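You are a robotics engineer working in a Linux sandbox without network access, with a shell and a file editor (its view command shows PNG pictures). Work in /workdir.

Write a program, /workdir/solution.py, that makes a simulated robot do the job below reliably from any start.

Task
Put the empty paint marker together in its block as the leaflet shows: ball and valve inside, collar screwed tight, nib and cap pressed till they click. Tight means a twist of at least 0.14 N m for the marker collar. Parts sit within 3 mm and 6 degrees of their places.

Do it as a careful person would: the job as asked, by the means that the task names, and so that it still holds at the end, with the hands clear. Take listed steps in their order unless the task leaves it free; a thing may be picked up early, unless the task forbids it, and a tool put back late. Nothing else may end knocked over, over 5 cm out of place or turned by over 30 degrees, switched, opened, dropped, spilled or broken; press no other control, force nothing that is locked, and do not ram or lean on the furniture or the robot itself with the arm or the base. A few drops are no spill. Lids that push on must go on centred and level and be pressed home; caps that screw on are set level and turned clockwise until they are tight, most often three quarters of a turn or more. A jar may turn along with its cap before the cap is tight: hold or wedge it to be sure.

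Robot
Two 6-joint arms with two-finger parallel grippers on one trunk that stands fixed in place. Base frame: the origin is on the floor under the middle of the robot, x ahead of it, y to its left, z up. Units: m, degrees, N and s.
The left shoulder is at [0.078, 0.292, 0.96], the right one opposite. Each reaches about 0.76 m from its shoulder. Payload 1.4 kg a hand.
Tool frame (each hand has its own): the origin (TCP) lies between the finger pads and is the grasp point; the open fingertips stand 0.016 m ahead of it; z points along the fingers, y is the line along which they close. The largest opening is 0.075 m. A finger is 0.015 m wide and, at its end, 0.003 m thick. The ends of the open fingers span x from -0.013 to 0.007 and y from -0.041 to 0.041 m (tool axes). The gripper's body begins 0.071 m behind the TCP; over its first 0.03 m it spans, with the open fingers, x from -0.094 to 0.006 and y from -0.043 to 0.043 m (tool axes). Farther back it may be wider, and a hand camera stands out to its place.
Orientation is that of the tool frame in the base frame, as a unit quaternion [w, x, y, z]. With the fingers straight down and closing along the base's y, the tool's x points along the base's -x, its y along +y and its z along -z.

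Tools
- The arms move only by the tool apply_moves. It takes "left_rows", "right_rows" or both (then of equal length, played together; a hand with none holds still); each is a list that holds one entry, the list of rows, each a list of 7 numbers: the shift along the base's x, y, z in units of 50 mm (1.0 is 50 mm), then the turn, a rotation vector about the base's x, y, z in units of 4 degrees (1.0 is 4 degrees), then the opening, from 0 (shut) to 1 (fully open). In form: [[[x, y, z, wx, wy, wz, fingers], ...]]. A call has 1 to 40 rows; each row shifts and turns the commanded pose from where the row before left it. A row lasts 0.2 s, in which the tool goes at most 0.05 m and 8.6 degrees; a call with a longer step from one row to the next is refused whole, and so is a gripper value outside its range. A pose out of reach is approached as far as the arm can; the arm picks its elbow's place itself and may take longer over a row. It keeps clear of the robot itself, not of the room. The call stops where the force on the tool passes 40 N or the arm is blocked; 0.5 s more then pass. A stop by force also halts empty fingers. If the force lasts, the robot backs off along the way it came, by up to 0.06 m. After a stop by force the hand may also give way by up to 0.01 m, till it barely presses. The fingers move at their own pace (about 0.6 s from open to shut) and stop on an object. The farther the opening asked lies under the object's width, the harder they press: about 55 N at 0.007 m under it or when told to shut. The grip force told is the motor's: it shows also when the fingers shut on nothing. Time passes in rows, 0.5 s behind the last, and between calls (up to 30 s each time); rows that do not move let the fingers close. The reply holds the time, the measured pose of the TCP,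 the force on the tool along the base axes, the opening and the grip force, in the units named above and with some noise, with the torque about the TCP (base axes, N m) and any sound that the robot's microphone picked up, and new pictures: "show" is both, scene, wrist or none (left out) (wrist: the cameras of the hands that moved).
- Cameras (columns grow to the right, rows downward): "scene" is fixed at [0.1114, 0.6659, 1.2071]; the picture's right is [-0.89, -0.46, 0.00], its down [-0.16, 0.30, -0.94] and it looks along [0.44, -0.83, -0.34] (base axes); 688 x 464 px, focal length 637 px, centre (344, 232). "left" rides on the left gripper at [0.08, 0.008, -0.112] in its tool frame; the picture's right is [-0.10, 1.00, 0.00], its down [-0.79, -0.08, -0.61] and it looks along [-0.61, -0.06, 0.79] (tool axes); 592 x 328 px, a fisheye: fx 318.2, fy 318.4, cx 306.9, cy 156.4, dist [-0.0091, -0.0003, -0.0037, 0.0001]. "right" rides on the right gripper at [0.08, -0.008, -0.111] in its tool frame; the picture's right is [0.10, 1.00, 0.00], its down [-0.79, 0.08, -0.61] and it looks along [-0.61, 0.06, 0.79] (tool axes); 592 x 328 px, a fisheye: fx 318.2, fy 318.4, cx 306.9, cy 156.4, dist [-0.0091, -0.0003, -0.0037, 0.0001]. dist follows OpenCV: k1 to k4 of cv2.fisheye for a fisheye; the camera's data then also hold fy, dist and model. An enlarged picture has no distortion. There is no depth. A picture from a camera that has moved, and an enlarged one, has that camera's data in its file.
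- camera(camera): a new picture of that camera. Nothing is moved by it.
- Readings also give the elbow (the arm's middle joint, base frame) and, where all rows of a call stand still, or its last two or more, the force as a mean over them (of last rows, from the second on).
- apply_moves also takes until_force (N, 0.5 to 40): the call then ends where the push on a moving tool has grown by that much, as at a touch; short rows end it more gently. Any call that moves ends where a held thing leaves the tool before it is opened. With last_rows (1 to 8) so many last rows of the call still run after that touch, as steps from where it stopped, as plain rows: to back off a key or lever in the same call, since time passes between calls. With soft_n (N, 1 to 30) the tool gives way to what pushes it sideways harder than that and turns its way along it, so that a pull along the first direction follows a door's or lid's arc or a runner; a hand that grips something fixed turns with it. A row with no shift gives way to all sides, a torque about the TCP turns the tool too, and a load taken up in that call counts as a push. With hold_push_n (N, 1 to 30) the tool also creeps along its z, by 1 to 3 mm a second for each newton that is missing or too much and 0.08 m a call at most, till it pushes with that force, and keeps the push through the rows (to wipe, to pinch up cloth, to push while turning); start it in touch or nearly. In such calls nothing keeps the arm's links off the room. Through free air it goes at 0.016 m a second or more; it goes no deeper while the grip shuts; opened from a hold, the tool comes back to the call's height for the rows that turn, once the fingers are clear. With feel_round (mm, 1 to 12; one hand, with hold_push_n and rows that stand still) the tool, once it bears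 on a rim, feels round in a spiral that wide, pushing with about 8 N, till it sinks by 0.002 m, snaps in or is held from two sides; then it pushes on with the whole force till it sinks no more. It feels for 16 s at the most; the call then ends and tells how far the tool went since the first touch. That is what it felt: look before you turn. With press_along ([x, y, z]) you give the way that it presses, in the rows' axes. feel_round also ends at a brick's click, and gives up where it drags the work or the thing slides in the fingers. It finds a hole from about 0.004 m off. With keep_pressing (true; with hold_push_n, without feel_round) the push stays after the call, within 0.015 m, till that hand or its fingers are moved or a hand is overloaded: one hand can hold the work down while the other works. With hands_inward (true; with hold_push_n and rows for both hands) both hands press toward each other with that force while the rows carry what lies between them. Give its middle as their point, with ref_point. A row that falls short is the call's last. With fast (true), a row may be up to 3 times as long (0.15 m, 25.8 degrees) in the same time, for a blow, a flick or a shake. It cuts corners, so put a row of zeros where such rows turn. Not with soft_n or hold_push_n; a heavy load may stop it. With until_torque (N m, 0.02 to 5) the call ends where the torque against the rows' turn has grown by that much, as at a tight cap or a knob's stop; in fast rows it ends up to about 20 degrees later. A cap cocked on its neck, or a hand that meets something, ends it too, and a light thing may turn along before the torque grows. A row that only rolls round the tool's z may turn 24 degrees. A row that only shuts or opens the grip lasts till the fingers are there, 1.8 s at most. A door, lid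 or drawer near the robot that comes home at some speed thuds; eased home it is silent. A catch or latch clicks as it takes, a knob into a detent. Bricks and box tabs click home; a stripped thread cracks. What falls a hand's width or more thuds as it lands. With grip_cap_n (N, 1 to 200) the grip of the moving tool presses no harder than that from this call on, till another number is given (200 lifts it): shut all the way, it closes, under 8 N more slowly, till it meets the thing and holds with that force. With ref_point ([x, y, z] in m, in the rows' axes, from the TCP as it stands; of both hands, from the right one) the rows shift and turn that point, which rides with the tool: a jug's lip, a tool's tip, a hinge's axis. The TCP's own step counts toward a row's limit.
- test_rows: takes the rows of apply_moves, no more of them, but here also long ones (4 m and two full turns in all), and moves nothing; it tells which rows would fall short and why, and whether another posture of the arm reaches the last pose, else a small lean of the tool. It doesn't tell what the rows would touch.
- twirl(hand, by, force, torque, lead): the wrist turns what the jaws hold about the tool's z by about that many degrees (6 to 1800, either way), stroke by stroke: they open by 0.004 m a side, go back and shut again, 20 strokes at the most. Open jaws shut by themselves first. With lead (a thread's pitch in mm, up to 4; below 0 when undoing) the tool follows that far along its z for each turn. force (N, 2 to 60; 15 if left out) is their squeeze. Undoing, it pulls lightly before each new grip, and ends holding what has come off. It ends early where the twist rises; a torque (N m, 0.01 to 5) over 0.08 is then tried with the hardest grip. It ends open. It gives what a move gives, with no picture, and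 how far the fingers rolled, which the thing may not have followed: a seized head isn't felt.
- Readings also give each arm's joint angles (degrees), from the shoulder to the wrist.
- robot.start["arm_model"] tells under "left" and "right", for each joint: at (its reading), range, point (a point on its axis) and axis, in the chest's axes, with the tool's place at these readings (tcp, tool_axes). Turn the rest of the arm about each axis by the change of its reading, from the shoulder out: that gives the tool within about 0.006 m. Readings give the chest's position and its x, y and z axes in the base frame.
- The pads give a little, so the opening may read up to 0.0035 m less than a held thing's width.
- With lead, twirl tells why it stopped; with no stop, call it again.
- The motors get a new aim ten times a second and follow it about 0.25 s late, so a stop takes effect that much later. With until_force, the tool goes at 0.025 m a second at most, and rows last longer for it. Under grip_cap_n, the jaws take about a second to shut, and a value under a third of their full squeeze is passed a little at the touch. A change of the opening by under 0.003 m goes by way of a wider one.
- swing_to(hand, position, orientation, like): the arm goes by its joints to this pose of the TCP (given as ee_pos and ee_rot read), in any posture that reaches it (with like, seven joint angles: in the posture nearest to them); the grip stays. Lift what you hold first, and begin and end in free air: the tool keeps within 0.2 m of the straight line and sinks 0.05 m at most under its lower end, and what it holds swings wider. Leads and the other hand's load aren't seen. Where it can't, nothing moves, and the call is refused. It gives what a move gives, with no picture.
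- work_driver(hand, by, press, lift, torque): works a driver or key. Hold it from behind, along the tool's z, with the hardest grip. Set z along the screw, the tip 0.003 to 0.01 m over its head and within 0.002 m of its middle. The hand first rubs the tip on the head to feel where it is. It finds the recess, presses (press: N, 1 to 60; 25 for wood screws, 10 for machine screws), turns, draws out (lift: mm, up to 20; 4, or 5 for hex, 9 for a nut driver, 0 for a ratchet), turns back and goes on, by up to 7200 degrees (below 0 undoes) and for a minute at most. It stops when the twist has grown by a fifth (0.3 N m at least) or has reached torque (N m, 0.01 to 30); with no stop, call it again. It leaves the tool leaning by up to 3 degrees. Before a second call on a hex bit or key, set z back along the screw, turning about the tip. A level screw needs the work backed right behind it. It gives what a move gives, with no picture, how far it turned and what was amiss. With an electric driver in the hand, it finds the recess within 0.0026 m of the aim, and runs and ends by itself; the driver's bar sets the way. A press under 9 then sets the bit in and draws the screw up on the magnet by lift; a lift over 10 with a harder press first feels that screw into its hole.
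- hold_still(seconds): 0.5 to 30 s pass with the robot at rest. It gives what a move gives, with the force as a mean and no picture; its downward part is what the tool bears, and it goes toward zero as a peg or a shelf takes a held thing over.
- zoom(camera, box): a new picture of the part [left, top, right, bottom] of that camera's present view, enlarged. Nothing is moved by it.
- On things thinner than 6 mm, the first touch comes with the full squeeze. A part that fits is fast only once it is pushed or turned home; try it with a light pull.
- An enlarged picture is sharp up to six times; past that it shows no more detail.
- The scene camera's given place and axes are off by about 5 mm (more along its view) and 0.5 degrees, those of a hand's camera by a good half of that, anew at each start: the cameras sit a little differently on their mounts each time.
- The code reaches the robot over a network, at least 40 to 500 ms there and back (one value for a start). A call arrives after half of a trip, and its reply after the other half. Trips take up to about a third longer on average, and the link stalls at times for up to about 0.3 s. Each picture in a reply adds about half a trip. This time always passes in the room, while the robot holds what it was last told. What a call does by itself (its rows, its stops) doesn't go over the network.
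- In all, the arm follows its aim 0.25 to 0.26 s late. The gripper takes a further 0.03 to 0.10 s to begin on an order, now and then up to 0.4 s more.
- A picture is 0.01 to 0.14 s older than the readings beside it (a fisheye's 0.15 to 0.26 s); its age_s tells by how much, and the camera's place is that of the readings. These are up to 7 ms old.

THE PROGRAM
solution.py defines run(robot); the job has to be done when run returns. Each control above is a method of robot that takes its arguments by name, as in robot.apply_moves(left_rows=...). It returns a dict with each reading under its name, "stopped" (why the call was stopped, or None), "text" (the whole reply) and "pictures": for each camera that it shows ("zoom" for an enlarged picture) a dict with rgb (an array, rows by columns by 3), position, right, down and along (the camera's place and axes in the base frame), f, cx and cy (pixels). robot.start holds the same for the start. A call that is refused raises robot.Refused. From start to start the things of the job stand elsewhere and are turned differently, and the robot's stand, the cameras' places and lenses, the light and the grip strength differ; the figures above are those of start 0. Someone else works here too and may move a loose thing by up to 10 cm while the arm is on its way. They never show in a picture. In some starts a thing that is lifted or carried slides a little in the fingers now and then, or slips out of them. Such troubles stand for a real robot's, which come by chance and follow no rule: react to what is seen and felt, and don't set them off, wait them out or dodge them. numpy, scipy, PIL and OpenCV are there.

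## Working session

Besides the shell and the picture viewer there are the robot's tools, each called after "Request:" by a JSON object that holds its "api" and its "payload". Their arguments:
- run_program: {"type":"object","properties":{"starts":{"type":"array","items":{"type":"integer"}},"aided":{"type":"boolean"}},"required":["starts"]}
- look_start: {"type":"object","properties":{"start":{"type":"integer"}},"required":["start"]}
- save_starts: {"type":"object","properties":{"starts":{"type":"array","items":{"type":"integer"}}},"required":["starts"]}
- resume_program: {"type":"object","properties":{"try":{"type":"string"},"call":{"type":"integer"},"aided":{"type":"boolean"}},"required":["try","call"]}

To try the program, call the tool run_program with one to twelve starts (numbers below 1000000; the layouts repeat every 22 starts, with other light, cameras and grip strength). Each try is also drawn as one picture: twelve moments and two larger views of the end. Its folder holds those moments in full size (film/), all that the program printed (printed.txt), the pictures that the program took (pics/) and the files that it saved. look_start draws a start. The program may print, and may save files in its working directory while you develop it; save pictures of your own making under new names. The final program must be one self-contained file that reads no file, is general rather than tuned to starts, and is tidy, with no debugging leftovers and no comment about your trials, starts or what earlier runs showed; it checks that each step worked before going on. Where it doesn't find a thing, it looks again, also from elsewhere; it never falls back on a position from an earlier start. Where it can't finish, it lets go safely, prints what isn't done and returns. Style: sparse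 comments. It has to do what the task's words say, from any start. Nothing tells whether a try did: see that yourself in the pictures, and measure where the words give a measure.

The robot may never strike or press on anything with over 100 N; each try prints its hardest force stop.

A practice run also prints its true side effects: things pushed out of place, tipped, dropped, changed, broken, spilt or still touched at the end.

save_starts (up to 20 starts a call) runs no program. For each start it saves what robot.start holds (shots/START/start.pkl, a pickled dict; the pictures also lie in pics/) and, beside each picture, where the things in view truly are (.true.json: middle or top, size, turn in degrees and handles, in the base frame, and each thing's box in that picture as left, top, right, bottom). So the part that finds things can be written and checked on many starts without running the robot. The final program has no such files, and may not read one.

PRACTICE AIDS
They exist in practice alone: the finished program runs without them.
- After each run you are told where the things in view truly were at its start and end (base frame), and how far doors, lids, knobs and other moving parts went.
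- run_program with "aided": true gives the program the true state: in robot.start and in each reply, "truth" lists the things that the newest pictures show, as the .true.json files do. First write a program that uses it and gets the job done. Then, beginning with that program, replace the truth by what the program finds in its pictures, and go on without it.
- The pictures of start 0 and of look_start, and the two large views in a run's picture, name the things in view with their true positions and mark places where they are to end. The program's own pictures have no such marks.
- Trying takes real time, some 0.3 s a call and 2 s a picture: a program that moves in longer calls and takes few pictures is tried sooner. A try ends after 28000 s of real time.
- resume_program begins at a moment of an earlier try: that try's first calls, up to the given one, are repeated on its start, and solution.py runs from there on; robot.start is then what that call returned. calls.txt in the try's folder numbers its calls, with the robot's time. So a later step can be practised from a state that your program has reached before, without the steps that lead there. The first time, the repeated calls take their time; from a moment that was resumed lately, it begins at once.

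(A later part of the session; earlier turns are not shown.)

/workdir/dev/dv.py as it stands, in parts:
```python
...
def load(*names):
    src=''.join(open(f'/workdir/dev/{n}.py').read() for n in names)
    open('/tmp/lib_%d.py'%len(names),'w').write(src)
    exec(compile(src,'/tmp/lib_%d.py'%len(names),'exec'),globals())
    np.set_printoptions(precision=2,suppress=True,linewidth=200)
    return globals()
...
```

```bash
cd /workdir && cat dev/bench.py dev/plan.py
```

```text
# ---------------------------------------------------------------- the bench: looking and moving about

HOME = np.array([-8, 5, 80, 70, 90, 0]) * DEG
BERTH = np.array([0.02, 0.058, 0.035])


class Trouble(Exception):
    """A step did not work out."""


def tool_axes(azimuth, tilt):
    """Fingers down, then raised by tilt toward the azimuth, the camera underneath."""
    return rot(azimuth * UP) @ rot([0, math.pi - tilt, 0])


def bearing(v):
    return math.atan2(v[1], v[0])


def wrap(angle, period=2 * math.pi):
    return (angle + period / 2) % period - period / 2


def spacing(a, b):
    """The least distance between two sets of spheres, told up to 0.04 m."""
    for _ in range(2):
        low, high = (b[:, :3] - b[:, 3:]).min(0), (b[:, :3] + b[:, 3:]).max(0)
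        a, b = b, a[np.maximum(low - a[:, :3], a[:, :3] - high).max(1) - a[:, 3] < 0.04]
        if not len(b):
            return 0.04
    return min(0.04, (cdist(a[:, :3], b[:, :3]) - a[:, 3:] - b[:, 3]).min())


class Bench:
    def __init__(self, robot):
        self.robot = robot
        self.arms = [Arm(robot, 'left'), Arm(robot, 'right')]
        self.scene = camera_pose(robot.start['pictures']['scene'])
        self.board = self.barrel = self.leaflet = self.table = None
        self.scene_doubt = np.eye(6) * 1e-4
        self.places, self.fitted = {}, []

    def other(self, arm):
        return self.arms[arm is self.arms[0]]

    def base(self, part):
        return self.places[part.base] if part.base else self.barrel

    def bodies(self, without=()):
        fixed = [(BOARD, self.board), (BARREL, self.barrel), (LEAFLET, self.leaflet)]
        loose = [(part.shape, T) for part, T in self.places.items() if part not in without]
        return [(shape, T) for shape, T in fixed + loose if T is not None and shape not in without]

    def obstacles(self, arm, without=(), partner=True):
        """A function that tells how far an arm's spheres stay from things, from the surfaces and from the other arm."""
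        solids = []
        for shape, T in self.bodies(without) + [(STAND, np.eye(4))]:
            berth = {STAND: 0.012, LEAFLET: 0.002}.get(shape, 0.0)
            for k, (points, planes) in enumerate(zip(shape.pieces, shape.planes)):
                points, normals = apply(T, points), planes[:, :3] @ T[:3, :3].T
                solids.append((points.min(0), points.max(0), normals.T, planes[:, 3] - normals @ T[:3, 3], berth,
                               int(shape is BOARD and k == 0)))
        low, high = (np.array([s[i] for s in solids]) for i in (0, 1))
        mate = self.other(arm)
        theirs = mate.spheres(mate.q, mate.opening, mate.load)

        def clearance(spheres):
            p, r = spheres[:, :3], spheres[:, 3]
            least = np.array([0.04, min(0.06, (p[:, 2] - r).min() - self.table), 0.1])
            boxes = np.maximum(low - p[:, None], p[:, None] - high).max(-1) - r[:, None]
            for (_, _, normals, offsets, berth, k), box in zip(solids, boxes.T):
                near = box < least[k] + berth
                if near.any():
                    inner = (p[near] @ normals + offsets).max(1) - r[near]
                    least[k] = min(least[k], np.maximum(inner, box[near]).min() - berth)
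            if partner:
                least[2] = spacing(spheres, theirs)
            return least
        return clearance

    def route(self, arm, goal, opening):
        """Joint waypoints of a way to a posture that keeps its distance from everything, or None."""
        clearance = self.obstacles(arm)
        ends = [(q, clearance(arm.spheres(q, opening, arm.load))) for q in (arm.q, goal)]

        def clear(q):
            need = np.min([BERTH] + [room + 0.03 * np.abs(q - end).max() for end, room in ends], 0)
            return arm.slack(q) > 0 and (clearance(arm.spheres(q, opening, arm.load)) > 0.9 * need - 0.001).all()

        def stretch(a, b):
            steps = np.linspace(a, b, int(np.abs(a - b).max() / (2.5 * DEG)) + 2)
            n = sum(1 for _ in itertools.takewhile(clear, steps[1:]))
            return steps[n], n == len(steps) - 1

        def hints():
            yield from (goal, arm.q)
            for lift, back in ((0.04, 0), (0, 0.05), (0.08, 0.03), (0.03, 0.1), (0.15, 0.05)):
                for q, _ in ends:
                    T = arm.pose(q)
                    yield arm.reach(shifted(T, lift * UP - back * T[:3, 2]))
            rng = np.random.default_rng(1)
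            for _ in range(300):
                yield rng.dirichlet([0.5] * 3) @ [arm.q, goal, HOME] + rng.normal(size=6) * [12, 12, 18, 20, 20, 20] * DEG

        trees = [[arm.q]], [[goal]]
        for i, q in enumerate(hints()):
            if q is None:
                continue
            for tree in (trees[i % 2], trees[1 - i % 2]):
                branch = min(tree, key=lambda way: np.abs(way[-1] - q).sum())
                q, joined = stretch(branch[-1], q)
                tree.append(branch + [q])
            if joined:
                way, short = trees[0][-1] + trees[1][-1][-2::-1], []
                while len(way) > 1:
                    way = way[next(k for k in range(len(way) - 1, 0, -1) if k == 1 or stretch(way[0], way[k])[1]):]
                    short.append(way[0])
                return short
        return None

    def travel(self, arm, goal, opening=None):
        opening = arm.opening if opening is None or arm.load else opening
        way = self.route(arm, goal, max(opening, arm.opening))
        if way is None:
            raise Trouble(f'no clear way for the {arm.name} arm')
        if not arm.load:
            arm.jaw = opening
        path = []
        for a, b in zip([arm.q] + way, way):
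            span = max(np.abs(b - a).max() / (5 * DEG), math.dist(arm.pose(a)[:3, 3], arm.pose(b)[:3, 3]) / 0.022)
            if span > 0.01:
                path += [a + (b - a) * (1 - math.cos(t)) / 2 for t in np.linspace(0, math.pi, int(span) + 3)[1:]]
        stopped = arm.follow(path) if path else None
        if stopped:
            raise Trouble(f'the {arm.name} arm was stopped: {stopped}')

    def park(self, arm):
        if np.abs(arm.q - HOME).max() > 3 * DEG:
            self.travel(arm, HOME)

    def vantages(self, arm, target, distance, pitch, azimuth=None, opening=0.0, without=()):
        """Postures from which a hand's camera sees a point past its fingertips, the best first."""
        radial = bearing(target - arm.kin.point[0])
        wanted = radial if azimuth is None else azimuth
        options = []
        for turn, p, d in itertools.product(np.arange(-120, 121, 15) * DEG, np.arange(15, 86, 10) * DEG,
                                            (distance, distance + 0.04, distance + 0.09)):
            R = tool_axes(radial + turn, p - AIM)
            T = frame(R, target - R @ (arm.mount[:3, 3] + d * np.array([-math.sin(AIM), 0, math.cos(AIM)])))
            q = arm.reach(T, 5 * DEG)
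            if q is not None:
                cost = (wrap(radial + turn - wanted) / 0.7) ** 2 + ((p - pitch) / 0.35) ** 2 + (d - distance) / 0.06
                options.append((cost, len(options), q, T))
        clearance, bodies = self.obstacles(arm), self.bodies(without) + [(STAND, np.eye(4))]
        spots = target + np.vstack([np.eye(3), -np.eye(3)[:2]]) * 0.012
        scored = []
        for cost, i, q, T in sorted(options)[:60]:
            if (clearance(arm.spheres(q, opening)) > BERTH).all():
                eye = apply(T, arm.mount[:3, 3])
                hidden = np.any([s.hides(apply(inv(P), eye), apply(inv(P), spots), -0.001) for s, P in bodies], 0)
                scored.append((cost + 8 * hidden.mean(), i, q))
        return [q for _, _, q in sorted(scored)]

    def go_look(self, arm, target, distance, pitch, azimuth=None, opening=0.0, without=()):
        for q in self.vantages(arm, target, distance, pitch, azimuth, opening, without)[:4]:
            if self.route(arm, q, max(opening, arm.opening)):
                self.travel(arm, q, opening)
                return True
        return False

    def screens(self, own):
        out = [(STAND, np.eye(4), 0.01)]
        for arm in self.arms:
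            out.append((hand_shape(round(arm.opening / MM)), arm.pose(), 0.0012 if arm is own else 0.002))
            if arm is not own:
                links = arm.spheres(arm.q, 0.0)
                shape = Shape()
                for ends in ((0, 3), (3, 8), (8, 9), (-1, -2), (-3, -5)):
                    shape.solid(np.vstack([links[i, :3] + links[i, 3] * BEADS for i in ends]) / MM)
                out.append((shape, np.eye(4), 0.0))
        return out

    def picture(self, arm, target=None, size=0.05):
        """An enlarged picture round a point, by a hand's camera or (arm None) the scene camera."""
        name, C = (arm.name, arm.pose() @ arm.mount) if arm else ('scene', self.scene)
        lens = self.robot.start['pictures'][name]
        limit = np.array(lens['rgb'].shape[1::-1], float)
        middle, half = limit / 2, limit[1] / 2
        if target is not None:
            local = apply(inv(C), target)
            off = math.hypot(*local[:2]) + 1e-9
            spread = math.atan2(off, local[2]) / off if arm else 1 / local[2]
            middle = np.array([lens['cx'], lens['cy']]) + lens['f'] * spread * local[:2]
            half = np.clip(lens['f'] * math.atan(size / np.linalg.norm(local)), limit[0] / 14, half)
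        middle = np.clip(middle, half, limit - half)
        reply = self.robot.zoom(camera=name, box=[float(b) for b in (*(middle - half), *(middle + half))])
        return View(reply['pictures']['zoom'], C, self.screens(arm))

    def register(self, arm, view):
        """Fits a picture's camera pose to the board, and learns the arm's true pose from it."""
        C, H, S = arm.camera_model() if arm else (self.scene, None, self.scene_doubt)
        view.pose = C
        ray = C[:3, :3] @ unit(np.r_[view.size / 2 - view.centre, view.f])
        lever = np.c_[np.eye(3), np.cross(np.eye(3), ray * (C[2, 3] - self.table) / max(-ray[2], 0.4)).T]
        spread = math.sqrt(np.linalg.eigvalsh(lever @ S @ lever.T)[-1]) + 0.0004
        fits = []
        for wide in (3, 6, 10):
            fits.append(fit_edges([(view, BOARD, lambda x: C @ inv(nudge(C, x)) @ self.board)], S, wide * spread,
                                  self.bodies(), 2 + (wide * spread > 0.005)))
            if fits[-1].support[0] > 0.75 or fits[-1].counts[0] < 60:
                break
        fit = max(fits, key=mean_support)
        trace('registered', arm, view, fit)
        if mean_support(fit) < 0.52:
            return False
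        view.pose = nudge(C, fit.x)
        if arm:
            arm.correct(H, S, fit.x, fit.info)
        else:
            self.scene = view.pose
            self.scene_doubt = np.linalg.inv(np.linalg.inv(S) + fit.info) + np.eye(6) * 1e-8
        return True

    def anchor(self, arm, view):
        """Registers a picture whose pose is only roughly known."""
        seen, support = locate_board(view, self.board[2, 3] + np.arange(-0.03, 0.031, 0.015), bearing(self.board[:3, 0]))
        if support < 0.6:
            return False
        true = self.board @ inv(seen) @ view.pose
        arm.doubt = np.diag(arm.BIAS ** 2)
        for _ in range(2):
            C, H, S = arm.camera_model()
            arm.correct(H, S, gap(C, true), np.zeros((6, 6)))
        return self.register(arm, view)

    def look(self, arm, target=None, size=0.05):
        view = self.picture(arm, target, size)
        view.known = self.register(arm, view)
        return view

    def set_board(self, seen):
        self.board = level(*seen[:3, 3], bearing(seen[:3, 0]))
        self.barrel, self.table = self.board.copy(), seen[2, 3] - 0.018

    def find_fingers(self, arm):
        """Finds where the camera sits on the hand, from the fingers at three openings."""
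        shots = []
        for opening in (75, 30, 10):
            arm.grip(opening * MM)
            view = self.picture(arm, apply(arm.pose(), (-0.01, 0, 0)), 0.06)
            view.pose, view.screens = arm.mount, []
            shots.append((view, finger_edges(opening)))
        for start in [np.zeros(3), *BEADS * 0.006]:
            T = frame(None, start)
            for reach in (0.012, 0.004, 0.001):
                fit = fit_edges([(*shot, functools.partial(nudge, T)) for shot in shots], [0.005] * 3 + [0.002] * 3, reach)
                T = nudge(T, fit.x)
            if mean_support(fit) > 0.68:
                arm.mount = inv(T) @ arm.mount
                return True
        return False


# ---------------------------------------------------------------- choosing grasps

Grasp = collections.namedtuple('Grasp', 'arm hold width gape away')
PINCHES = (((0, 0, 0.009), 0.0), ((0, 0, 0.0122), 1.0), ((0.0025, 0, 0.0125), 1.5), ((-0.003, 0, 0.0125), 1.5))
TURN_AT = 0.13


def holding(height, yaw, tilt, pinch=PINCHES[0][0]):
    """The tool's pose in the frame of a part that it pinches at that height."""
    return frame(tool_axes(yaw, tilt), height * UP) @ frame(None, -np.array(pinch))


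def strain(arm, T):
    """A cost for the posture at a pose: small in the middle of the arm's reach, infinite outside."""
    q = arm.reach(T, 3 * DEG)
    return math.inf if q is None else (6 * DEG / arm.slack(q)) ** 2 + 0.3 * (q[4] - math.pi / 2) ** 2 + 0.15 * q[5] ** 2


def level_frame(part, T):
    """The same place, with a round part's x axis turned as far up as it goes."""
    if part is BALL:
        return frame(None, apply(T, part.waist * UP) - part.waist * UP)
    if part is NIB or abs(T[2, 2]) > 0.9:
        return T
    y = unit(np.cross(T[:3, 2], UP))
    return frame(np.c_[np.cross(y, T[:3, 2]), y, T[:3, 2]], T[:3, 3])


def holds(part, T):
    """(cost, tool pose in the part's frame, width) of the grasps that leave the part's foot free."""
    base = inv(T) @ level_frame(part, T)
    for yaw, tilt, (pinch, cost) in itertools.product(np.arange(0, 360, 90 if part is NIB else 15),
                                                      np.arange(-50, 96, 5), PINCHES):
        hold = base @ holding(part.waist, yaw * DEG, tilt * DEG, pinch)
        yield cost + ((tilt - 22) / 45) ** 2, hold, part.widths[int(yaw % 180 == 0)]


class Planner:
    def __init__(self, bench):
        self.bench = bench

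    def way_in(self, arm, T, width, room):
        """The opening and the direction with which the hand can come to a grasp, and a cost for tightness."""
        for spare, away in itertools.product((0.016, 0.009), (unit(UP - T[:3, 2]), UP, -T[:3, 2])):
            gape, least = min(width + spare, FULL), 1.0
            for d in (0, 0.012, 0.03, 0.06 / max(away[2], 0.6)):
                q = arm.reach(shifted(T, d * away), 2 * DEG)
                if q is None:
                    break
                spheres = arm.spheres(arm.joints(T, q) if d == 0 else q, gape)
                spheres[:, 3] += np.clip(0.1 * (np.linalg.norm(spheres[:, :3] - T[:3, 3], axis=1) - 0.03), 0, 0.006)
                things, floor, _ = room(spheres)
                least = min(least, things)
                if things < 0.0015 or floor < 0.0003:
                    break
            else:
                return gape, away, 0.004 / min(least, 0.01) + (spare < 0.01)
        return None

    def best(self, options, check):
        """The cheapest of (cost, ...) options once check has added its own cost or refused."""
        best = math.inf, None
        for cost, *option in sorted(options, key=lambda o: o[0])[:1500]:
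            if cost + 0.4 >= best[0]:
                break
            extra, result = check(*option) or (math.inf, None)
            best = min(best, (cost + extra, result), key=lambda b: b[0])
        return best

    def goals(self, part):
        """Poses in which the part enters the marker."""
        base = self.bench.base(part)
        return [base @ level(0, 0, part.entry, yaw * DEG) for yaw in range(0, 360, 180 if part is NIB else 15)]

    def delivery(self, arm, part, hold, room):
        def check(goal):
            least = 1.0
            for rise in (0, 0.03, -min(part.entry - part.seat, part.waist + 0.01)):
                q = arm.reach(shifted(goal @ hold, rise * UP), 2 * DEG)
                if q is None:
                    return None
                least = min(least, *room(arm.spheres(q, 0.04)))
            return (0.008 / min(least, 0.02), goal) if least > 0.008 else None
        return self.best([(strain(arm, shifted(goal @ hold, 0.01 * UP)), goal) for goal in self.goals(part)], check)

    def grasp(self, part, T):
        """The best grasp with which the part can be both picked up and put in, and its cost."""
        bench, known, options = self.bench, {}, []
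        rooms = {arm: bench.obstacles(arm, [part], False) for arm in bench.arms}
        beside = {arm: bench.obstacles(arm, [part, BARREL, *bench.fitted], False) for arm in bench.arms}
        for cost, hold, width in holds(part, T):
            tool = T @ hold
            if tool[2, 2] > -0.3 or abs(tool[2, 1]) > 0.6:
                continue
            for arm in bench.arms:
                total = cost + 8 * tool[2, 1] ** 2 + strain(arm, tool)
                if total < math.inf:
                    key = arm, *hold[2, :3].round(2), *hold[0, :3].round(2) * (part is NIB)
                    if key not in known:
                        known[key] = self.delivery(arm, part, hold, beside[arm])[0]
                    options.append((total + known[key], arm, hold, width))

        def check(arm, hold, width):
            way = self.way_in(arm, T @ hold, width, rooms[arm])
            return way and (way[2], Grasp(arm, hold, width, *way[:2]))
        return self.best(options, check)

    def postures(self, arm, poses, opening):
        """For each pose (cost, the arm's spheres), or None where it is out of reach or too near to something."""
        room = self.bench.obstacles(arm, [BARREL, *self.bench.fitted], False)
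        for T in poses:
            cost = strain(arm, T)
            spheres = arm.spheres(arm.reach(T, 0), opening) if cost < 3 else None
            yield (cost, spheres) if cost < 3 and room(spheres).min() > 0.008 else None

    def twist(self):
        """Who holds the barrel and how, and who turns the collar: at which tilt, from which yaw to which."""
        barrel, yaws, options = self.bench.barrel, np.arange(-130, 131, 10) * DEG, []
        for turner in self.bench.arms:
            holder = self.bench.other(turner)
            ahead = bearing(barrel[:3, 3] - turner.kin.point[0]) - bearing(barrel[:3, 0])
            turns = {tilt: list(self.postures(turner, [barrel @ holding(TURN_AT, ahead + y, tilt) for y in yaws], 0.036))
                     for tilt in np.array([0, 12, 24, 36, 50]) * DEG}
            grips = [barrel @ holding((height + 12 * (tilt < 0)) * MM, yaw * DEG, tilt * DEG, (0, 0, 0.0105))
                     for height in (50, 64) for yaw in range(0, 360, 15) for tilt in (-70, -60, -50, 62, 70, 77)]
            fronts = self.postures(holder, grips, 0.042)
            backs = self.postures(holder, [shifted(T, -0.045 * T[:3, 2]) for T in grips], 0.042)
            for T, front, back in zip(grips, fronts, backs):
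                for tilt, stances in turns.items() if front and back else ():
                    run = []
                    for yaw, stance in zip(ahead + yaws, stances):
                        run = run[-13:] + [stance[0]] if stance and spacing(stance[1], front[1]) > 0.014 else []
                        if len(run) > 2:
                            cost = 20 / (len(run) - 1) + np.mean(run) + 0.5 * front[0] + tilt
                            options.append((cost, holder, T, turner, tilt, yaw, yaw - (len(run) - 1) * 10 * DEG))
        if not options:
            raise Trouble('found no way to hold the barrel while the collar is turned')
        return min(options, key=lambda o: o[0])[1:]
```

```bash
cd /workdir && cat dev/job.py dev/dbg.py dev/e6.py; cat dev/t1.py dev/show.py dev/dv.py
```

```text
# ---------------------------------------------------------------- the job

RESTING = [0.004, 0.004, 0.0002, 0.003, 0.003, 0.2]


class Job:
    def __init__(self, robot, bench):
        self.robot, self.bench, self.planner = robot, bench, Planner(bench)

    def go(self, arm, T, opening=None):
        q = arm.reach(T, 0.0)
        if q is None:
            raise Trouble(f'a pose is out of the {arm.name} arm\'s reach')
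        self.bench.travel(arm, arm.joints(T, q), opening)

    def recheck(self, arm, part):
        bench = self.bench
        bench.look(arm)
        view = bench.look(arm, apply(bench.places[part], part.middle), 0.042)
        T, fit = refine([view], part.shape, bench.places[part], RESTING, (0.004, 0.001), bench.bodies())
        trace('fitted', 'recheck', [view], part.shape, bench.places[part], T, fit)
        if mean_support(fit) < 0.4:
            raise Trouble(f'the {part.name} is no longer where it was')
        bench.places[part] = T

    def pick(self, part, grasp):
        bench, arm = self.bench, grasp.arm
        bench.park(bench.other(arm))
        far = 0.06 / max(grasp.away[2], 0.6) * grasp.away
        self.go(arm, shifted(bench.places[part] @ grasp.hold, far), grasp.gape)
        self.recheck(arm, part)
        arm.glide(shifted(bench.places[part] @ grasp.hold, 0.015 * grasp.away))
        self.recheck(arm, part)
        T = bench.places[part] @ grasp.hold
        arm.glide(T, 0.003)
        arm.settle(T, (0, 0, 0.012), 0.0008, 0.0008)
        arm.grip(0.0, 12)
        if abs(arm.opening + 0.001 - grasp.width) > 0.003:
            raise Trouble(f'the fingers missed the {part.name}')
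        arm.grip(0.0, 15 if part is BALL else 35)
        trace('note', 'gripped', part.name, arm.opening, arm.squeeze)
        arm.load = part, inv(arm.pose()) @ bench.places.pop(part)
        arm.glide(shifted(arm.pose(), 0.015 * UP), 0.004)
        arm.glide(shifted(T, far))

    def sight(self, arm, watcher, part):
        bench = self.bench
        base = bench.base(part)
        views = []
        for eye in (arm, watcher):
            bench.look(eye)
            views.append(bench.look(eye, apply(base, (part.entry - 0.008) * UP), 0.055))
        held = arm.pose() @ arm.load[1]
        T, fit = refine(views, BARREL, bench.barrel, [0.001] * 3 + [0.02, 0.02, 1e-4], (0.003, 0.001), bench.bodies() + [(part.shape, held)])
        trace('fitted', 'barrel', views, BARREL, bench.barrel, T, fit)
        bench.barrel = T
        if part.base:
            T, fit = refine(views, COLLAR.shape, base, [0.001] * 3 + [0.02, 0.02, 1e-4], (0.003, 0.001), bench.bodies() + [(part.shape, held)])
            trace('fitted', 'base', views, COLLAR.shape, base, T, fit)
            bench.places[COLLAR] = T
        T, fit = refine(views, part.shape, held, [0.003] * 3 + [0.1 * (part is not BALL) + 1e-4] * 2 + [0.1 * (part is NIB) + 1e-4], (0.005, 0.002, 0.001), bench.bodies())
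        trace('fitted', 'held', views, part.shape, held, T, fit)
        arm.load = part, inv(arm.pose()) @ T

    def bring(self, arm, part):
        bench, watcher = self.bench, self.bench.other(arm)
        goal = self.planner.delivery(arm, part, inv(arm.load[1]), bench.obstacles(arm, [BARREL, *bench.fitted], False))[1]
        goal = inv(bench.base(part)) @ goal

        def above(height, aside=(0, 0)):
            return bench.base(part) @ shifted(goal, (*aside, height)) @ inv(arm.load[1])
        self.go(arm, above(0.03))
        arm.glide(above(0.008))
        spot = apply(bench.base(part), (part.entry - 0.02) * UP)
        own = bearing(spot - apply(arm.pose(), arm.mount[:3, 3]))
        side = min((own + 90 * DEG, own - 90 * DEG), key=lambda a: abs(wrap(a - bearing(spot - watcher.kin.point[0]))))
        bench.go_look(watcher, spot, 0.24, 60 * DEG, side, without=[BARREL, *bench.fitted])
        self.sight(arm, watcher, part)
        arm.glide(above(0.003), 0.002)
        self.sight(arm, watcher, part)
        arm.settle(above(0.002), arm.load[1][:3, 3], 0.0005, 0.001)
        return above

    def foot(self, arm):
        """Where the held part's foot is, from the place at which it enters."""
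        part, hold = arm.load
        return (inv(self.bench.base(part)) @ arm.pose() @ hold)[:3, 3] - part.entry * UP

    def lower(self, arm, above, depth, patience=14):
        """Lets the held part down in short steps, feeling about where it catches. Returns how deep it got."""
        trim, stalls, deepest = np.zeros(2), 0, self.foot(arm)[2]
        while stalls < (patience if deepest > -0.003 else 4) and deepest > 0.001 - depth:
            now = self.foot(arm)
            if stalls:
                seek = 0.0004 * math.sqrt(max(stalls - 3, 0)) * np.array([math.cos(2.4 * stalls), math.sin(2.4 * stalls)])
                trim = np.clip(trim + 0.7 * (seek - now[:2]), -0.003, 0.003)
            arm.glide(above(max(min(now[2], deepest + 0.001) - 0.003, -depth - 0.001), trim), 0.001)
            now = self.foot(arm)
            trace('note', 'lower', stalls, now * 1000, trim * 1000, arm.force)
            stalls += 1
            if now[2] < deepest - 0.001:
                trim, stalls, deepest = np.zeros(2), 0, now[2]
        return -self.foot(arm)[2]

import pickle,time
np.set_printoptions(precision=2,suppress=True,linewidth=200)
LOG=open('log.txt','w')
def say(*a): print(*a,file=LOG,flush=True)
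def trace(kind,*a):
    if kind=='sent' and (a[1]['stopped'] or 'sound' in a[1]['text']): say(a[1]['text'])
    if kind=='registered': say('reg',a[0] and a[0].name,a[2].support,a[2].counts,a[2].x*1000)
    if kind=='settled': say('settled',a[1],a[2]*1000)
def setup(robot):
    b=Bench(robot)
    v=View(robot.start['pictures']['scene'],b.scene,b.screens(None))
    seen,sup=locate_board(v,np.arange(0.68,0.85,0.02)); b.set_board(seen)
    b.scene=v.pose=b.board@inv(seen)@b.scene; b.register(None,v)
    b.leaflet,s2=locate_leaflet(v,b.table,b.bodies()); say('board',sup,'leaflet',s2)
    c=b.board[:3,3]
    for a in b.arms: b.park(a)
    for a in b.arms:
        b.go_look(a,c,0.42,35*DEG); say('fingers',b.find_fingers(a)); v=b.picture(a); say('anchor',b.anchor(a,v))
        for x,d,p,t in ((-.12,.34,30,-30),(.12,.34,30,30),(0,.27,60,30),(0,.27,55,-30)):
            b.go_look(a,apply(b.board,[x,-.02,0]),d,p*DEG,bearing(c-a.kin.point[0])+t*DEG,without=[BOARD,BARREL]); v=b.picture(a); b.register(a,v) or b.anchor(a,v)
        b.park(a)
    return b
N=[0]; SENT=[]
def draw(view,bodies,col=(0,255,0)):
    im=(255*(view.rgb/255.)**.7).astype(np.uint8)
    for s,T in bodies:
        for u in view.outline(s,T,bodies,6)[1]: cv2.circle(im,tuple(np.round(u).astype(int)),1,col,-1)
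    return im
_trace=trace
def trace(kind,*a):
    if kind=='registered' and a[2].support[0]>.6 and np.abs(a[2].x[:3]).max()<.0015: return
    _trace(kind,*a)
    if kind=='sent': SENT.append((a[0].name,a[0].q,a[0].aim,a[0].force,a[0].torque,a[0].kin.jacobian(a[0].q)[1]))
    if kind=='note': say(*a)
    if kind=='fitted':
        tag,views,shape,T0,T,fit=a; N[0]+=1
        say('fit',N[0],tag,gap(T0,T)*[1e3,1e3,1e3,57,57,57],fit.support,fit.counts)
        cv2.imwrite(f'f{N[0]:03d}_{tag}.jpg',np.hstack([cv2.resize(draw(v,[(shape,T)]),(592,592))[::-1,::-1,::-1] for v in views]))
def from_truth(b,robot):
    TR={t['name']:t for t in robot.start['truth']}; B=TR['marker filling board']
    W=b.board@inv(level(*B['centre'][:2],.758,B['yaw']*DEG))
    for p in PARTS:
        t=[t for n,t in TR.items() if n.endswith(p.name)][0]
        b.places[p]=W@level(*t['centre'][:2],t['foot_top_z'][0],t['yaw']*DEG)
def run(robot):
  try: go(robot)
  finally: pickle.dump(SENT,open('sent.pkl','wb'))
def go(robot):
    b=setup(robot); from_truth(b,robot); J=Job(robot,b)
    for part in PARTS[:3]:
        t=time.process_time(); cost,g=J.planner.grasp(part,b.places[part]); say('##',part.name,cost,time.process_time()-t,g.arm.name,g.hold[:3].ravel(),g.gape,g.away)
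        J.pick(part,g); a=g.arm; w=b.other(a)
        above=J.bring(a,part)
        def where(): 
            T=inv(b.base(part))@a.pose()@a.load[1]; return T[:3,3]*1000,T[:2,2]*57,a.force
        say('at',*where())
        if part is not BALL: J.lower(a,above,.012 if part is VALVE else .018)
        spot=apply(b.barrel,[0,0,.1]); b.picture(w,spot,.05)
        if part is not COLLAR: a.grip(g.width+.012)
        a.load=None; b.picture(w,spot,.05)
        b.fitted.append(part); b.places[part]=b.barrel@frame(None,part.seat*UP)
        if part is not COLLAR: a.glide(shifted(a.pose(),.04*UP))
    b.places[CAP]=shifted(b.places[CAP],(.06,-.017,0))
    room=lambda s,f=b.obstacles(w,[BARREL,*b.fitted]):f(s).min(); opts=[]
    for yaw in range(0,360,10):
        for tilt in range(40,80,5):
            T=b.barrel@holding(.058,yaw*DEG,tilt*DEG); c=strain(w,T)
            if c<9:
                r=min(room(w.spheres(w.joints(shifted(T,-d*T[:3,2]),w.reach(T,0)),.045)) for d in (0,.04)); opts.append((c+.05/max(r,1e-4),r,yaw,tilt,T))
    o=min(opts); say('hold',o[:4]); T=o[4]
    J.go(w,shifted(T,-.06*T[:3,2]),.045); b.look(w); w.glide(T,.005); b.look(w); w.settle(T,(0,0,.009),.0006,.003); w.grip(0,45); say(w.opening,w.squeeze)
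    b.picture(None,spot,.15)
    P0=a.pose(); c=b.barrel[:3,3]
    def turned(d,dz=0): return frame(rot(-d*DEG*UP),c+dz*UP)@frame(None,-c)@P0
    ok=[d for d in range(-120,121,10) if a.reach(turned(d)) is not None]
    room=lambda s,f=b.obstacles(a,[BARREL,*b.fitted]):f(s).min(); say([(d,round(room(a.spheres(a.reach(turned(d)),.035))*1000)) for d in ok])
    ok=[d for d in ok if room(a.spheres(a.reach(turned(d)),.035))>0.003]; lo,hi=max(min(ok),-40),min(max(ok),40)
    def arc(d0,d1,step,dz=0):
        path=[a.q]
        for d in np.linspace(d0,d1,int(abs(d1-d0)/step)+2)[1:]: path.append(a.joints(turned(d,dz),path[-1]))
        return path[1:]
    now=0
    for stroke in range(16):
        if stroke: a.follow(arc(now,lo,4)); a.settle(turned(lo),(0,0,.009),.001,.0015); now=lo
        a.grip(0,25); b.picture(w,spot,.04)
        while now<hi:
            path=arc(now,now+10,2,-.004); way=path[-1]-path[0]; now+=10
            a.send([q+a.lead(way) for q in path+path[-1:]])
            say('turn',stroke,now,gap(turned(now),a.pose())*[1e3,1e3,1e3,57,57,57],a.force,a.torque,w.force,w.torque)
            if a.torque[2]>.45: break
        if a.torque[2]>.45: break
        a.send([a.q]); P0[2,3]=a.pose()[2,3]
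        a.grip(.036)
    b.picture(w,spot,.04); a.send([a.q]); K=np.array([80,80,80,20,10,10.]); q=a.q; rng=np.random.default_rng(0); say('ident',len(SENT))
    for k in range(24):
        F=np.r_[rng.uniform(-3,3,2),-rng.uniform(3,18),rng.uniform(-.2,.2,2),0]
        a.send([q+a.kin.jacobian(q)[1].T@F/K]*3); say('F',F,a.force,a.torque,gap(a.pose(q),a.pose())*[1e3,1e3,1e3,57,57,57])
    a.send([q]*2); a.grip(.04); w.grip(.045)
    a.glide(shifted(a.pose(),.05*UP)); w.glide(shifted(T,-.04*T[:3,2])); b.picture(w,spot,.05)
import sys;sys.path.insert(0,'dev')
import dv;globals().update(dv.load('kin','vis','shapes','find','arm','bench','plan'))
dv.trace=lambda *a:0
class R: pass
def layout(s,flip=1):
    r=R(); r.start=pickle.load(open(f'shots/{s}/start.pkl','rb')); TR={}
    for k in (s,s+22):
      for f in glob.glob(f'/workdir/shots/{k}/pics/*.true.json'):
        for t in json.load(open(f))['things']: TR[t['name'].split()[-1]]=t
    b=Bench(r); B=TR['barrel']; b.set_board(level(*B['centre'][:2],.758,B['yaw']*DEG))
    if 'leaflet' in TR: t=TR['leaflet']; b.leaflet=level(*t['centre'][:2],.74,t['yaw']*DEG)@frame(None,(0,-.0965,0))@LEAN
    for p in PARTS:
        if p.name not in TR: continue
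        t=TR[p.name]
        if t['tilt']<20 or p is BALL: b.places[p]=level(*t['centre'][:2],t['foot_top_z'][0] if p is not BALL else .758,t['yaw']*DEG)
        else: b.places[p]=frame(rot((t['yaw']+90*flip)*DEG*UP)@rot([0,p.lean,0])@rot(UP*(t['centre'][2]<.746)*math.pi/2),t['centre'])@frame(None,-p.middle)
    for a in b.arms: a.q=HOME
    return b
if sys.argv[0].endswith('t1.py'):
  for s in range(int(sys.argv[1]),22,2):
    b=layout(s); P=Planner(b); out=[]
    for p in PARTS:
        if p in b.places:
          for flip in ((1,-1) if b.places[p][2,2]<.5 else (1,)):
            t=time.time(); c,g=P.grasp(p,layout(s,flip).places[p]); out.append(f"{p.name}{'L' if b.places[p][2,2]<.5 else ''} {c:.1f}"+(f" {g.arm.name[0]}{math.atan2(-g.hold[2,0],-g.hold[2,2])/DEG:.0f}" if g else '')+f" {time.time()-t:.0f}s")
    for p in PARTS[:3]: b.places.pop(p,None)
    t=time.time(); h,T,w,tilt,y0,y1=P.twist()
    print(s,' | '.join(out),'|| hold',h.name,round(math.atan2(-T[2,0],-T[2,2])/DEG),round(bearing(T[:3,2])/DEG),'turn',round(tilt/DEG),round(wrap(y0+bearing(b.barrel[:3,0]))/DEG),round((y0-y1)/DEG),f'{time.time()-t:.0f}s')
import sys,glob,cv2,numpy as np
sys.path.insert(0,'dev'); from mont import montage
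d=glob.glob('runs/'+sys.argv[1]+'*')[0] if not sys.argv[1].count('_') else 'runs/'+sys.argv[1]
P=sorted(glob.glob(d+'/pics/*.png')); ims=[];lab=[]
import json
for k in sys.argv[3:]:
    if k[0]=='f':
        f=glob.glob(d+'/f%03d_*.jpg'%int(k[1:]))[0]; im=cv2.imread(f)[...,::-1]
        for i in range(0,im.shape[1],592): ims.append(im[:,i:i+592]); lab.append(f.split('/')[-1])
    elif k[0]=='m':
        f=sorted(glob.glob(d+'/film/*'))[int(k[1:])]; ims.append(cv2.imread(f)[...,::-1]); lab.append(f.split('/')[-1])
    else:
        f=P[int(k)]; im=cv2.imread(f)[...,::-1]; im=(255*(im/255.)**.7).astype(np.uint8)
        if json.load(open(f[:-3]+'json'))['down'][2]>0: im=im[::-1,::-1]
        ims.append(im); lab.append(f.split('/')[-1])
S=int(sys.argv[2]); ims=[cv2.resize(np.ascontiguousarray(i),None,fx=S/max(i.shape),fy=S/max(i.shape),interpolation=cv2.INTER_AREA) for i in ims]
montage(ims,min(len(ims),1600//S),'dev/m1.png',1,lab)
import sys,glob,pickle,json,time,os
sys.path.insert(0,'/workdir/dev')
from mont import montage
def load(*names):
    src=''.join(open(f'/workdir/dev/{n}.py').read() for n in names)
    open('/tmp/lib_%d.py'%len(names),'w').write(src)
    exec(compile(src,'/tmp/lib_%d.py'%len(names),'exec'),globals())
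    np.set_printoptions(precision=2,suppress=True,linewidth=200)
    return globals()
def campose(p): 
    u,_,vt=np.linalg.svd(np.array([p['right'],p['down'],p['along']]).T)
    return frame(u@vt,p['position'])
def loadpic(path):
    p=json.load(open(path[:-4]+'.json')); p['rgb']=cv2.imread(path)[...,::-1].copy(); return p
def draw(view,bodies,step=5.0,k=1,gamma=1,col=(0,255,0)):
    im=np.ascontiguousarray(view.rgb.copy())
    if gamma!=1: im=(255*(im/255.)**gamma).astype(np.uint8)
    if k!=1: im=cv2.resize(im,None,fx=k,fy=k,interpolation=cv2.INTER_CUBIC)
    for s,T in bodies:
        for u in view.outline(s,T,bodies,step)[1]:
            u=np.round((u+.5)*k-.5).astype(int); im[u[1],u[0]]=col
    return im
def mkview(d):
    sc=[]
    for sd,T,g in d['screens']:
        s=Shape(); s.__dict__.update(sd); sc.append((s,T,g))
    v=View(d,d['pose'],sc); v.tag=d['tag']; v.d=d
    return v
```

View /workdir/start0/pics/000_scene.png

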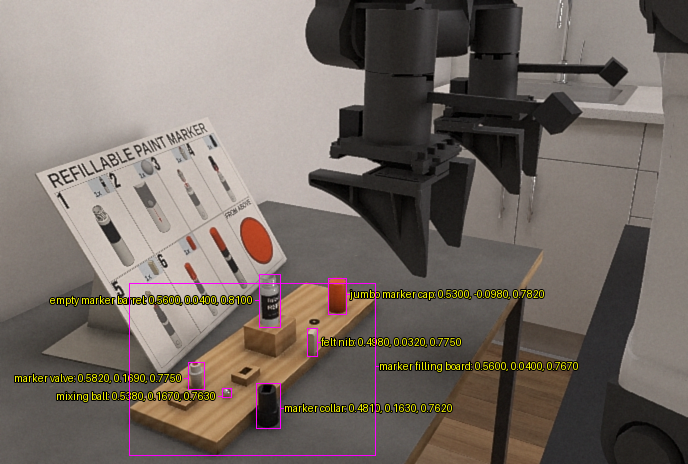

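```bash
cd /workdir && ls runs runs/014_start0 | head -80; cat runs/014_start0/printed.txt | tail -30; tail -60 runs/014_start0/log.txt
```

```text
runs:
003_start5
004_start0
005_start0
006_start0
007_start0
007_start13
007_start5
008_start0
008_start12
008_start17
008_start9
009_start0
010_start0
011_start0
012_start0
013_start0
014_start0
015_start0

runs/014_start0:
calls.txt
f001_recheck.jpg
f002_recheck.jpg
f003_barrel.jpg
f004_held.jpg
f005_barrel.jpg
f006_held.jpg
f007_recheck.jpg
f008_recheck.jpg
f009_barrel.jpg
f010_held.jpg
f011_barrel.jpg
f012_held.jpg
f013_recheck.jpg
f014_recheck.jpg
f015_barrel.jpg
f016_held.jpg
f017_barrel.jpg
f018_held.jpg
film
film.png
log.txt
pics
printed.txt
sent.pkl
solution.py
fit 10 held [-0.47  0.92  0.9   0.5  -0.92 -0.  ] [0.74 0.66] [152.  48.]
fit 11 barrel [ 0.01 -0.03  0.04  0.07 -0.04 -0.  ] [0.79 0.78] [137. 190.]
fit 12 held [-0.47 -0.26 -0.34 -0.15  0.29  0.  ] [0.75 0.64] [152.  50.]
settled 3 [  0.25   0.05   0.19  11.46 -11.55  -0.3 ]
at [  0.05  -0.25 105.81] [-0.66  0.65] [ 2.9 -2.4  0.9]
lower 0 [0.14 1.57 0.33] [0. 0.] [1.2 0.  0.6]
lower 0 [-0.22  1.63  0.06] [0. 0.] [-1.5  1.6 -1.1]
lower 1 [-0.94 -1.13 -4.61] [ 0.16 -1.14] [ 1.2 -0.6  0. ]
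lower 0 [-1.34 -0.82 -9.3 ] [0. 0.] [-0.8  1.   0. ]
lower 0 [ -0.25  -1.08 -11.25] [0. 0.] [ 1.7 -1.   0.6]
## collar 1.1238708105780195 0.5510386409999999 left [ 0.58  0.71 -0.41  0.    0.58 -0.71 -0.41  0.   -0.57  0.   -0.82  0.04] 0.0382 [-0.28  0.11  0.95]
fit 13 recheck [-0.51  0.27  0.32  0.42  0.43  2.06] [0.83] [316.]
fit 14 recheck [ 0.47 -0.18 -0.16 -0.06 -0.23 -5.93] [0.84] [309.]
settled 4 [-0.2   0.59  0.73 -5.71  0.25 -1.08]
gripped collar 0.021 31.9
fit 15 barrel [ 0.02  0.34  0.17  0.28 -0.1   0.  ] [0.73 0.78] [100. 176.]
fit 16 held [ 0.14 -0.13  0.75  0.47 -0.32 -0.  ] [0.8  0.71] [191. 121.]
fit 17 barrel [ 0.07  0.19 -0.21 -0.12  0.11  0.  ] [0.75 0.77] [106. 177.]
fit 18 held [ 0.19 -0.15 -0.05  0.05  0.05  0.  ] [0.79 0.72] [188. 140.]
settled 12 [ -0.8   -0.61   0.8   -9.42  -4.77 -11.17]
at [ -0.62   0.8  107.2 ] [0.53 0.28] [ 2.7 -1.3  0.1]
lower 0 [-0.39  0.24 -6.25] [0. 0.] [ 2.  -1.3 -0.2]
lower 0 [-0.08  0.51 -7.85] [0. 0.] [ 0.1 -0.6  0.8]
lower 0 [-0.42  0.12 -7.83] [0. 0.] [-0.2  0.4  1.3]
lower 1 [-0.57  0.29 -8.03] [ 0.3  -0.09] [-1.   1.2  1. ]
lower 2 [-0.38  0.3  -8.03] [ 0.7  -0.29] [-1.1  0.7  0.8]
lower 3 [ 0.55  0.03 -8.11] [ 0.96 -0.5 ] [-3.6  1.4 -1.3]
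hold (np.float64(6.685689521185342), np.float64(0.007692611604862839), 100, 75)
reg right [0.91] [135.] [-1.61  1.19 -0.48  0.77 -1.82  4.84]
settled 4 [ 0.06 -0.58 -2.04  1.34 18.8   9.8 ]
0.0248 42.9
[(-50, -31), (-40, -48), (-30, -47), (-20, -31), (-10, -8), (0, 1), (10, 4), (20, 1), (30, 5), (40, 5)]
turn 0 10 [ 0.72  2.05  0.36 -0.25 -0.22  0.45] [-4.7  1.3  0.6] [0.05 0.17 0.07] [ 0.06 -0.03 -0.05] [ 0.    0.04 -0.02]
turn 0 20 [ 0.75  1.63 -0.13 -0.3  -0.21  0.68] [-5.   1.8  0.4] [0.01 0.   0.06] [ 0.06 -0.03 -0.05] [ 0.    0.04 -0.02]
turn 0 30 [0.38 0.87 0.22 0.13 0.08 2.51] [-5.7  1.3 -0.3] [0.32 0.12 0.53] [ 0.06 -0.03 -0.05] [ 0.    0.04 -0.02]
ident 118
F [ 0.82 -1.38 -3.61 -0.19  0.13  0.  ] [0.44 0.45 0.89] [ 0.06 -0.06 -0.02] [-1.73 -2.58 -0.45 -0.08  0.23 -0.01]
F [  2.48   0.64 -13.94   0.02   0.17   0.  ] [-1.26 -0.06 10.9 ] [ 0.08  0.23 -0.01] [-0.37  1.64 -4.77  0.48  0.52  0.63]
F [  1.9   -2.98 -15.86  -0.19   0.09   0.  ] [-0.32  1.66 14.68] [ 0.26  0.25 -0.02] [-2.6  -2.86 -4.63  0.03  0.71  0.28]
F [ -1.95   2.18 -11.12  -0.08  -0.03   0.  ] [ 2.97 -1.22 13.71] [ 0.16  0.52 -0.06] [-0.57  1.41 -3.96  0.27  0.45  0.83]
F [ -2.83  -2.25 -13.06   0.06   0.05   0.  ] [ 4.58  1.27 14.88] [ 0.24  0.63 -0.04] [-3.41 -3.19 -4.01 -0.08  0.68  0.38]
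F [ -0.7    2.98 -17.71   0.07   0.06   0.  ] [-3.85 -0.09 16.23] [-0.08  0.05 -0.03] [-1.02  2.37 -6.26  0.64  0.94  0.95]
F [ 1.13 -0.67 -5.03  0.09  0.01  0.  ] [-2.87  0.55  6.44] [0.12 0.08 0.1 ] [ 0.31  0.07 -2.27  0.07  0.42  0.71]
F [ -1.14  -0.08 -16.34   0.17  -0.06   0.  ] [-1.96  0.48 12.54] [0.01 0.17 0.01] [-1.61 -0.33 -5.15  0.48  0.81  0.57]
F [  0.43  -1.07 -11.91  -0.06  -0.04   0.  ] [-2.47  1.03 10.81] [0.13 0.11 0.07] [-1.45 -2.09 -3.87  0.17  0.63  0.45]
F [  2.34  -1.64 -12.35  -0.17   0.13   0.  ] [-3.06  1.3  10.38] [0.19 0.12 0.12] [-0.95 -1.13 -3.93  0.08  0.7   0.6 ]
F [  1.72  -1.56 -16.15  -0.18  -0.07   0.  ] [ 1.39  0.2  17.33] [0.39 0.72 0.  ] [-1.29 -1.3  -4.87  0.06  0.72  0.79]
F [ -2.1   -0.3  -14.94  -0.11  -0.18   0.  ] [ 1.5   0.64 15.8 ] [ 0.25  0.37 -0.01] [-2.01 -2.11 -4.69  0.05  0.77  0.71]
F [-0.57 -1.81 -4.36  0.03 -0.08  0.  ] [0.5  0.82 6.27] [0.22 0.09 0.13] [-1.04 -2.88 -1.73 -0.37  0.5   0.66]
F [  1.03  -1.8  -17.13  -0.05  -0.16   0.  ] [-3.69  1.83 14.06] [0.19 0.01 0.11] [-1.59 -2.03 -4.97  0.18  0.73  0.66]
F [ 0.77  2.56 -9.61  0.18 -0.    0.  ] [-6.51  0.67  7.45] [-0.26 -0.07  0.03] [ 1.15  2.07 -3.91  0.42  0.67  1.08]
F [ -0.45   0.72 -17.93   0.18  -0.02   0.  ] [ 1.55 -0.73 19.03] [ 0.1   0.62 -0.04] [-0.37  0.95 -5.89  0.49  0.88  0.9 ]
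F [  1.55  -0.02 -10.94   0.11  -0.03   0.  ] [-4.83  1.52  9.67] [-0.11  0.11  0.04] [ 0.69  0.59 -3.75  0.3   0.64  0.91]
F [  1.41   1.27 -16.98  -0.15   0.09   0.  ] [-4.72  0.37 13.98] [0.04 0.08 0.04] [ 0.56  1.69 -5.45  0.47  0.85  1.  ]
F [ 2.56  2.81 -3.22  0.15  0.19  0.  ] [-4.74 -0.75  4.09] [-0.1   0.02  0.01] [ 2.2   2.25 -2.43  0.3   0.46  1.15]
F [  2.74  -2.11 -17.59   0.16   0.13   0.  ] [ 1.06  1.01 18.08] [ 0.19  0.64 -0.05] [-0.99 -1.88 -5.22  0.31  0.84  0.78]
F [ -0.12  -1.61 -15.03   0.17  -0.09   0.  ] [ 1.11  1.29 15.88] [0.13 0.45 0.01] [-1.15 -2.37 -4.76  0.28  0.8   0.73]
F [  0.23  -0.34 -16.97  -0.18   0.09   0.  ] [ 0.8   1.19 16.1 ] [ 0.18  0.27 -0.01] [-1.08 -1.57 -5.21  0.2   0.93  0.86]
F [  0.69  -2.83 -13.79  -0.19   0.1    0.  ] [-1.08  2.64 13.1 ] [0.27 0.21 0.07] [-1.42 -3.4  -4.31 -0.13  0.9   0.65]
F [ 0.08  2.57 -3.99  0.14 -0.17  0.  ] [ 3.02 -2.52  6.68] [-0.07  0.25  0.04] [ 1.89  2.08 -1.92  0.19  0.34  1.22]
```

```bash
cd /workdir && head -c 900 runs/014_start0/calls.txt; echo; tail -n 3 runs/014_start0/calls.txt | cut -c1-300; wc -l runs/014_start0/calls.txt; cat dev/t2.py; python - <<'E'
import pickle
s=pickle.load(open('shots/0/start.pkl','rb')); print(s.keys()); print(s.get('text','')[:1500])
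E
grep -rh -i "sound" runs/*/log.txt runs/*/printed.txt | head
```

```text
1 4.9 s apply_moves
2 9.3 s apply_moves
3 13.4 s apply_moves
4 14.8 s apply_moves
5 14.9 s zoom
6 16.4 s apply_moves
7 16.5 s zoom
8 17.8 s apply_moves
9 17.9 s zoom
10 18.2 s zoom
11 22.6 s apply_moves
12 22.7 s zoom
13 28.2 s apply_moves
14 28.3 s zoom
15 32.0 s apply_moves
16 32.1 s zoom
17 36.7 s apply_moves
18 36.9 s zoom
19 41.4 s apply_moves
20 45.8 s apply_moves
21 47.2 s apply_moves
22 47.3 s zoom
23 48.8 s apply_moves
24 48.9 s zoom
25 50.2 s apply_moves
26 50.3 s zoom
27 50.5 s zoom
28 54.5 s apply_moves
29 54.6 s zoom
30 59.3 s apply_moves
31 59.5 s zoom
32 63.1 s apply_moves
33 63.2 s zoom
34 67.7 s apply_moves
35 67.8 s zoom
36 73.6 s apply_moves
37 80.7 s apply_moves
38 80.8 s zoom
39 81.0 s zoom
40 83.8 s apply_moves
41 83.9 s zoom
42 84.1 s zoom
43 86.5 s apply_moves
44 87.5 s apply_moves
45 88.6 s apply_moves
46 89.6 s apply_moves
47 90.6 s apply_moves
48 91.6 s apply_m
209 320.0 s apply_moves
210 322.2 s apply_moves
211 322.3 s zoom
211 runs/014_start0/calls.txt
exec(open('dev/t1.py').read())
def S(T,o): h=hand_spheres(o); return np.c_[apply(T,h[:,:3]),h[:,3]]
for ht,hh in ((62,50),(70,50),(77,50),(77,64),(85,64),(-50,62),(-60,62),(-70,62),(-70,76),(-50,48),(-60,48)):
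    H=S(holding(hh*MM,0,ht*DEG,(0,0,.0105)),26); print('holder',ht,hh,'lowest',((H[:,2]-H[:,3]).min()*1000).round())
    for wt in (0,24,40,60):
        print('   ',wt,[round(spacing(S(holding(.13,(y+180*(ht<0))*DEG,wt*DEG),34),H)*1000) for y in range(0,181,20)])
dict_keys(['stopped', 'text', 'clock', 'left_ee_pos', 'left_ee_rot', 'left_force', 'left_torque', 'left_opening', 'left_finger_force', 'left_joint angles', 'left_elbow', 'right_ee_pos', 'right_ee_rot', 'right_force', 'right_torque', 'right_opening', 'right_finger_force', 'right_joint angles', 'right_elbow', 'chest position', 'chest axes', 'pictures', 'arm_model'])
clock: 0.0
left_ee_pos: [0.2752, 0.1918, 1.0153]
left_ee_rot: [0.004, 0.003, 1.0, 0.002]
left_force: [0.1, -0.1, 0.0]
left_torque: [0.0, 0.05, 0.0]
left_opening: 0.075
left_finger_force: 0.1
left_joint angles: [22.9, 2.0, 0.0, 94.4, 83.2, 90.4, 22.6]
left_elbow: [0.087, 0.2892, 1.2239]
right_ee_pos: [0.2621, -0.0759, 1.0162]
right_ee_rot: [0.004, -0.006, 1.0, 0.002]
right_force: [0.5, 0.2, -0.5]
right_torque: [-0.02, 0.0, -0.03]
right_opening: 0.075
right_finger_force: 0.1
right_joint angles: [42.5, 13.7, 0.0, 80.9, 85.0, 90.1, 41.8]
right_elbow: [0.1211, -0.2441, 1.2162]
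chest position: [-0.0, -0.0001, 0.96]
chest axes: [[1.0, -0.0004, 0.0], [0.0004, 1.0, 0.0], [0.0, 0.0, 1.0]]
```

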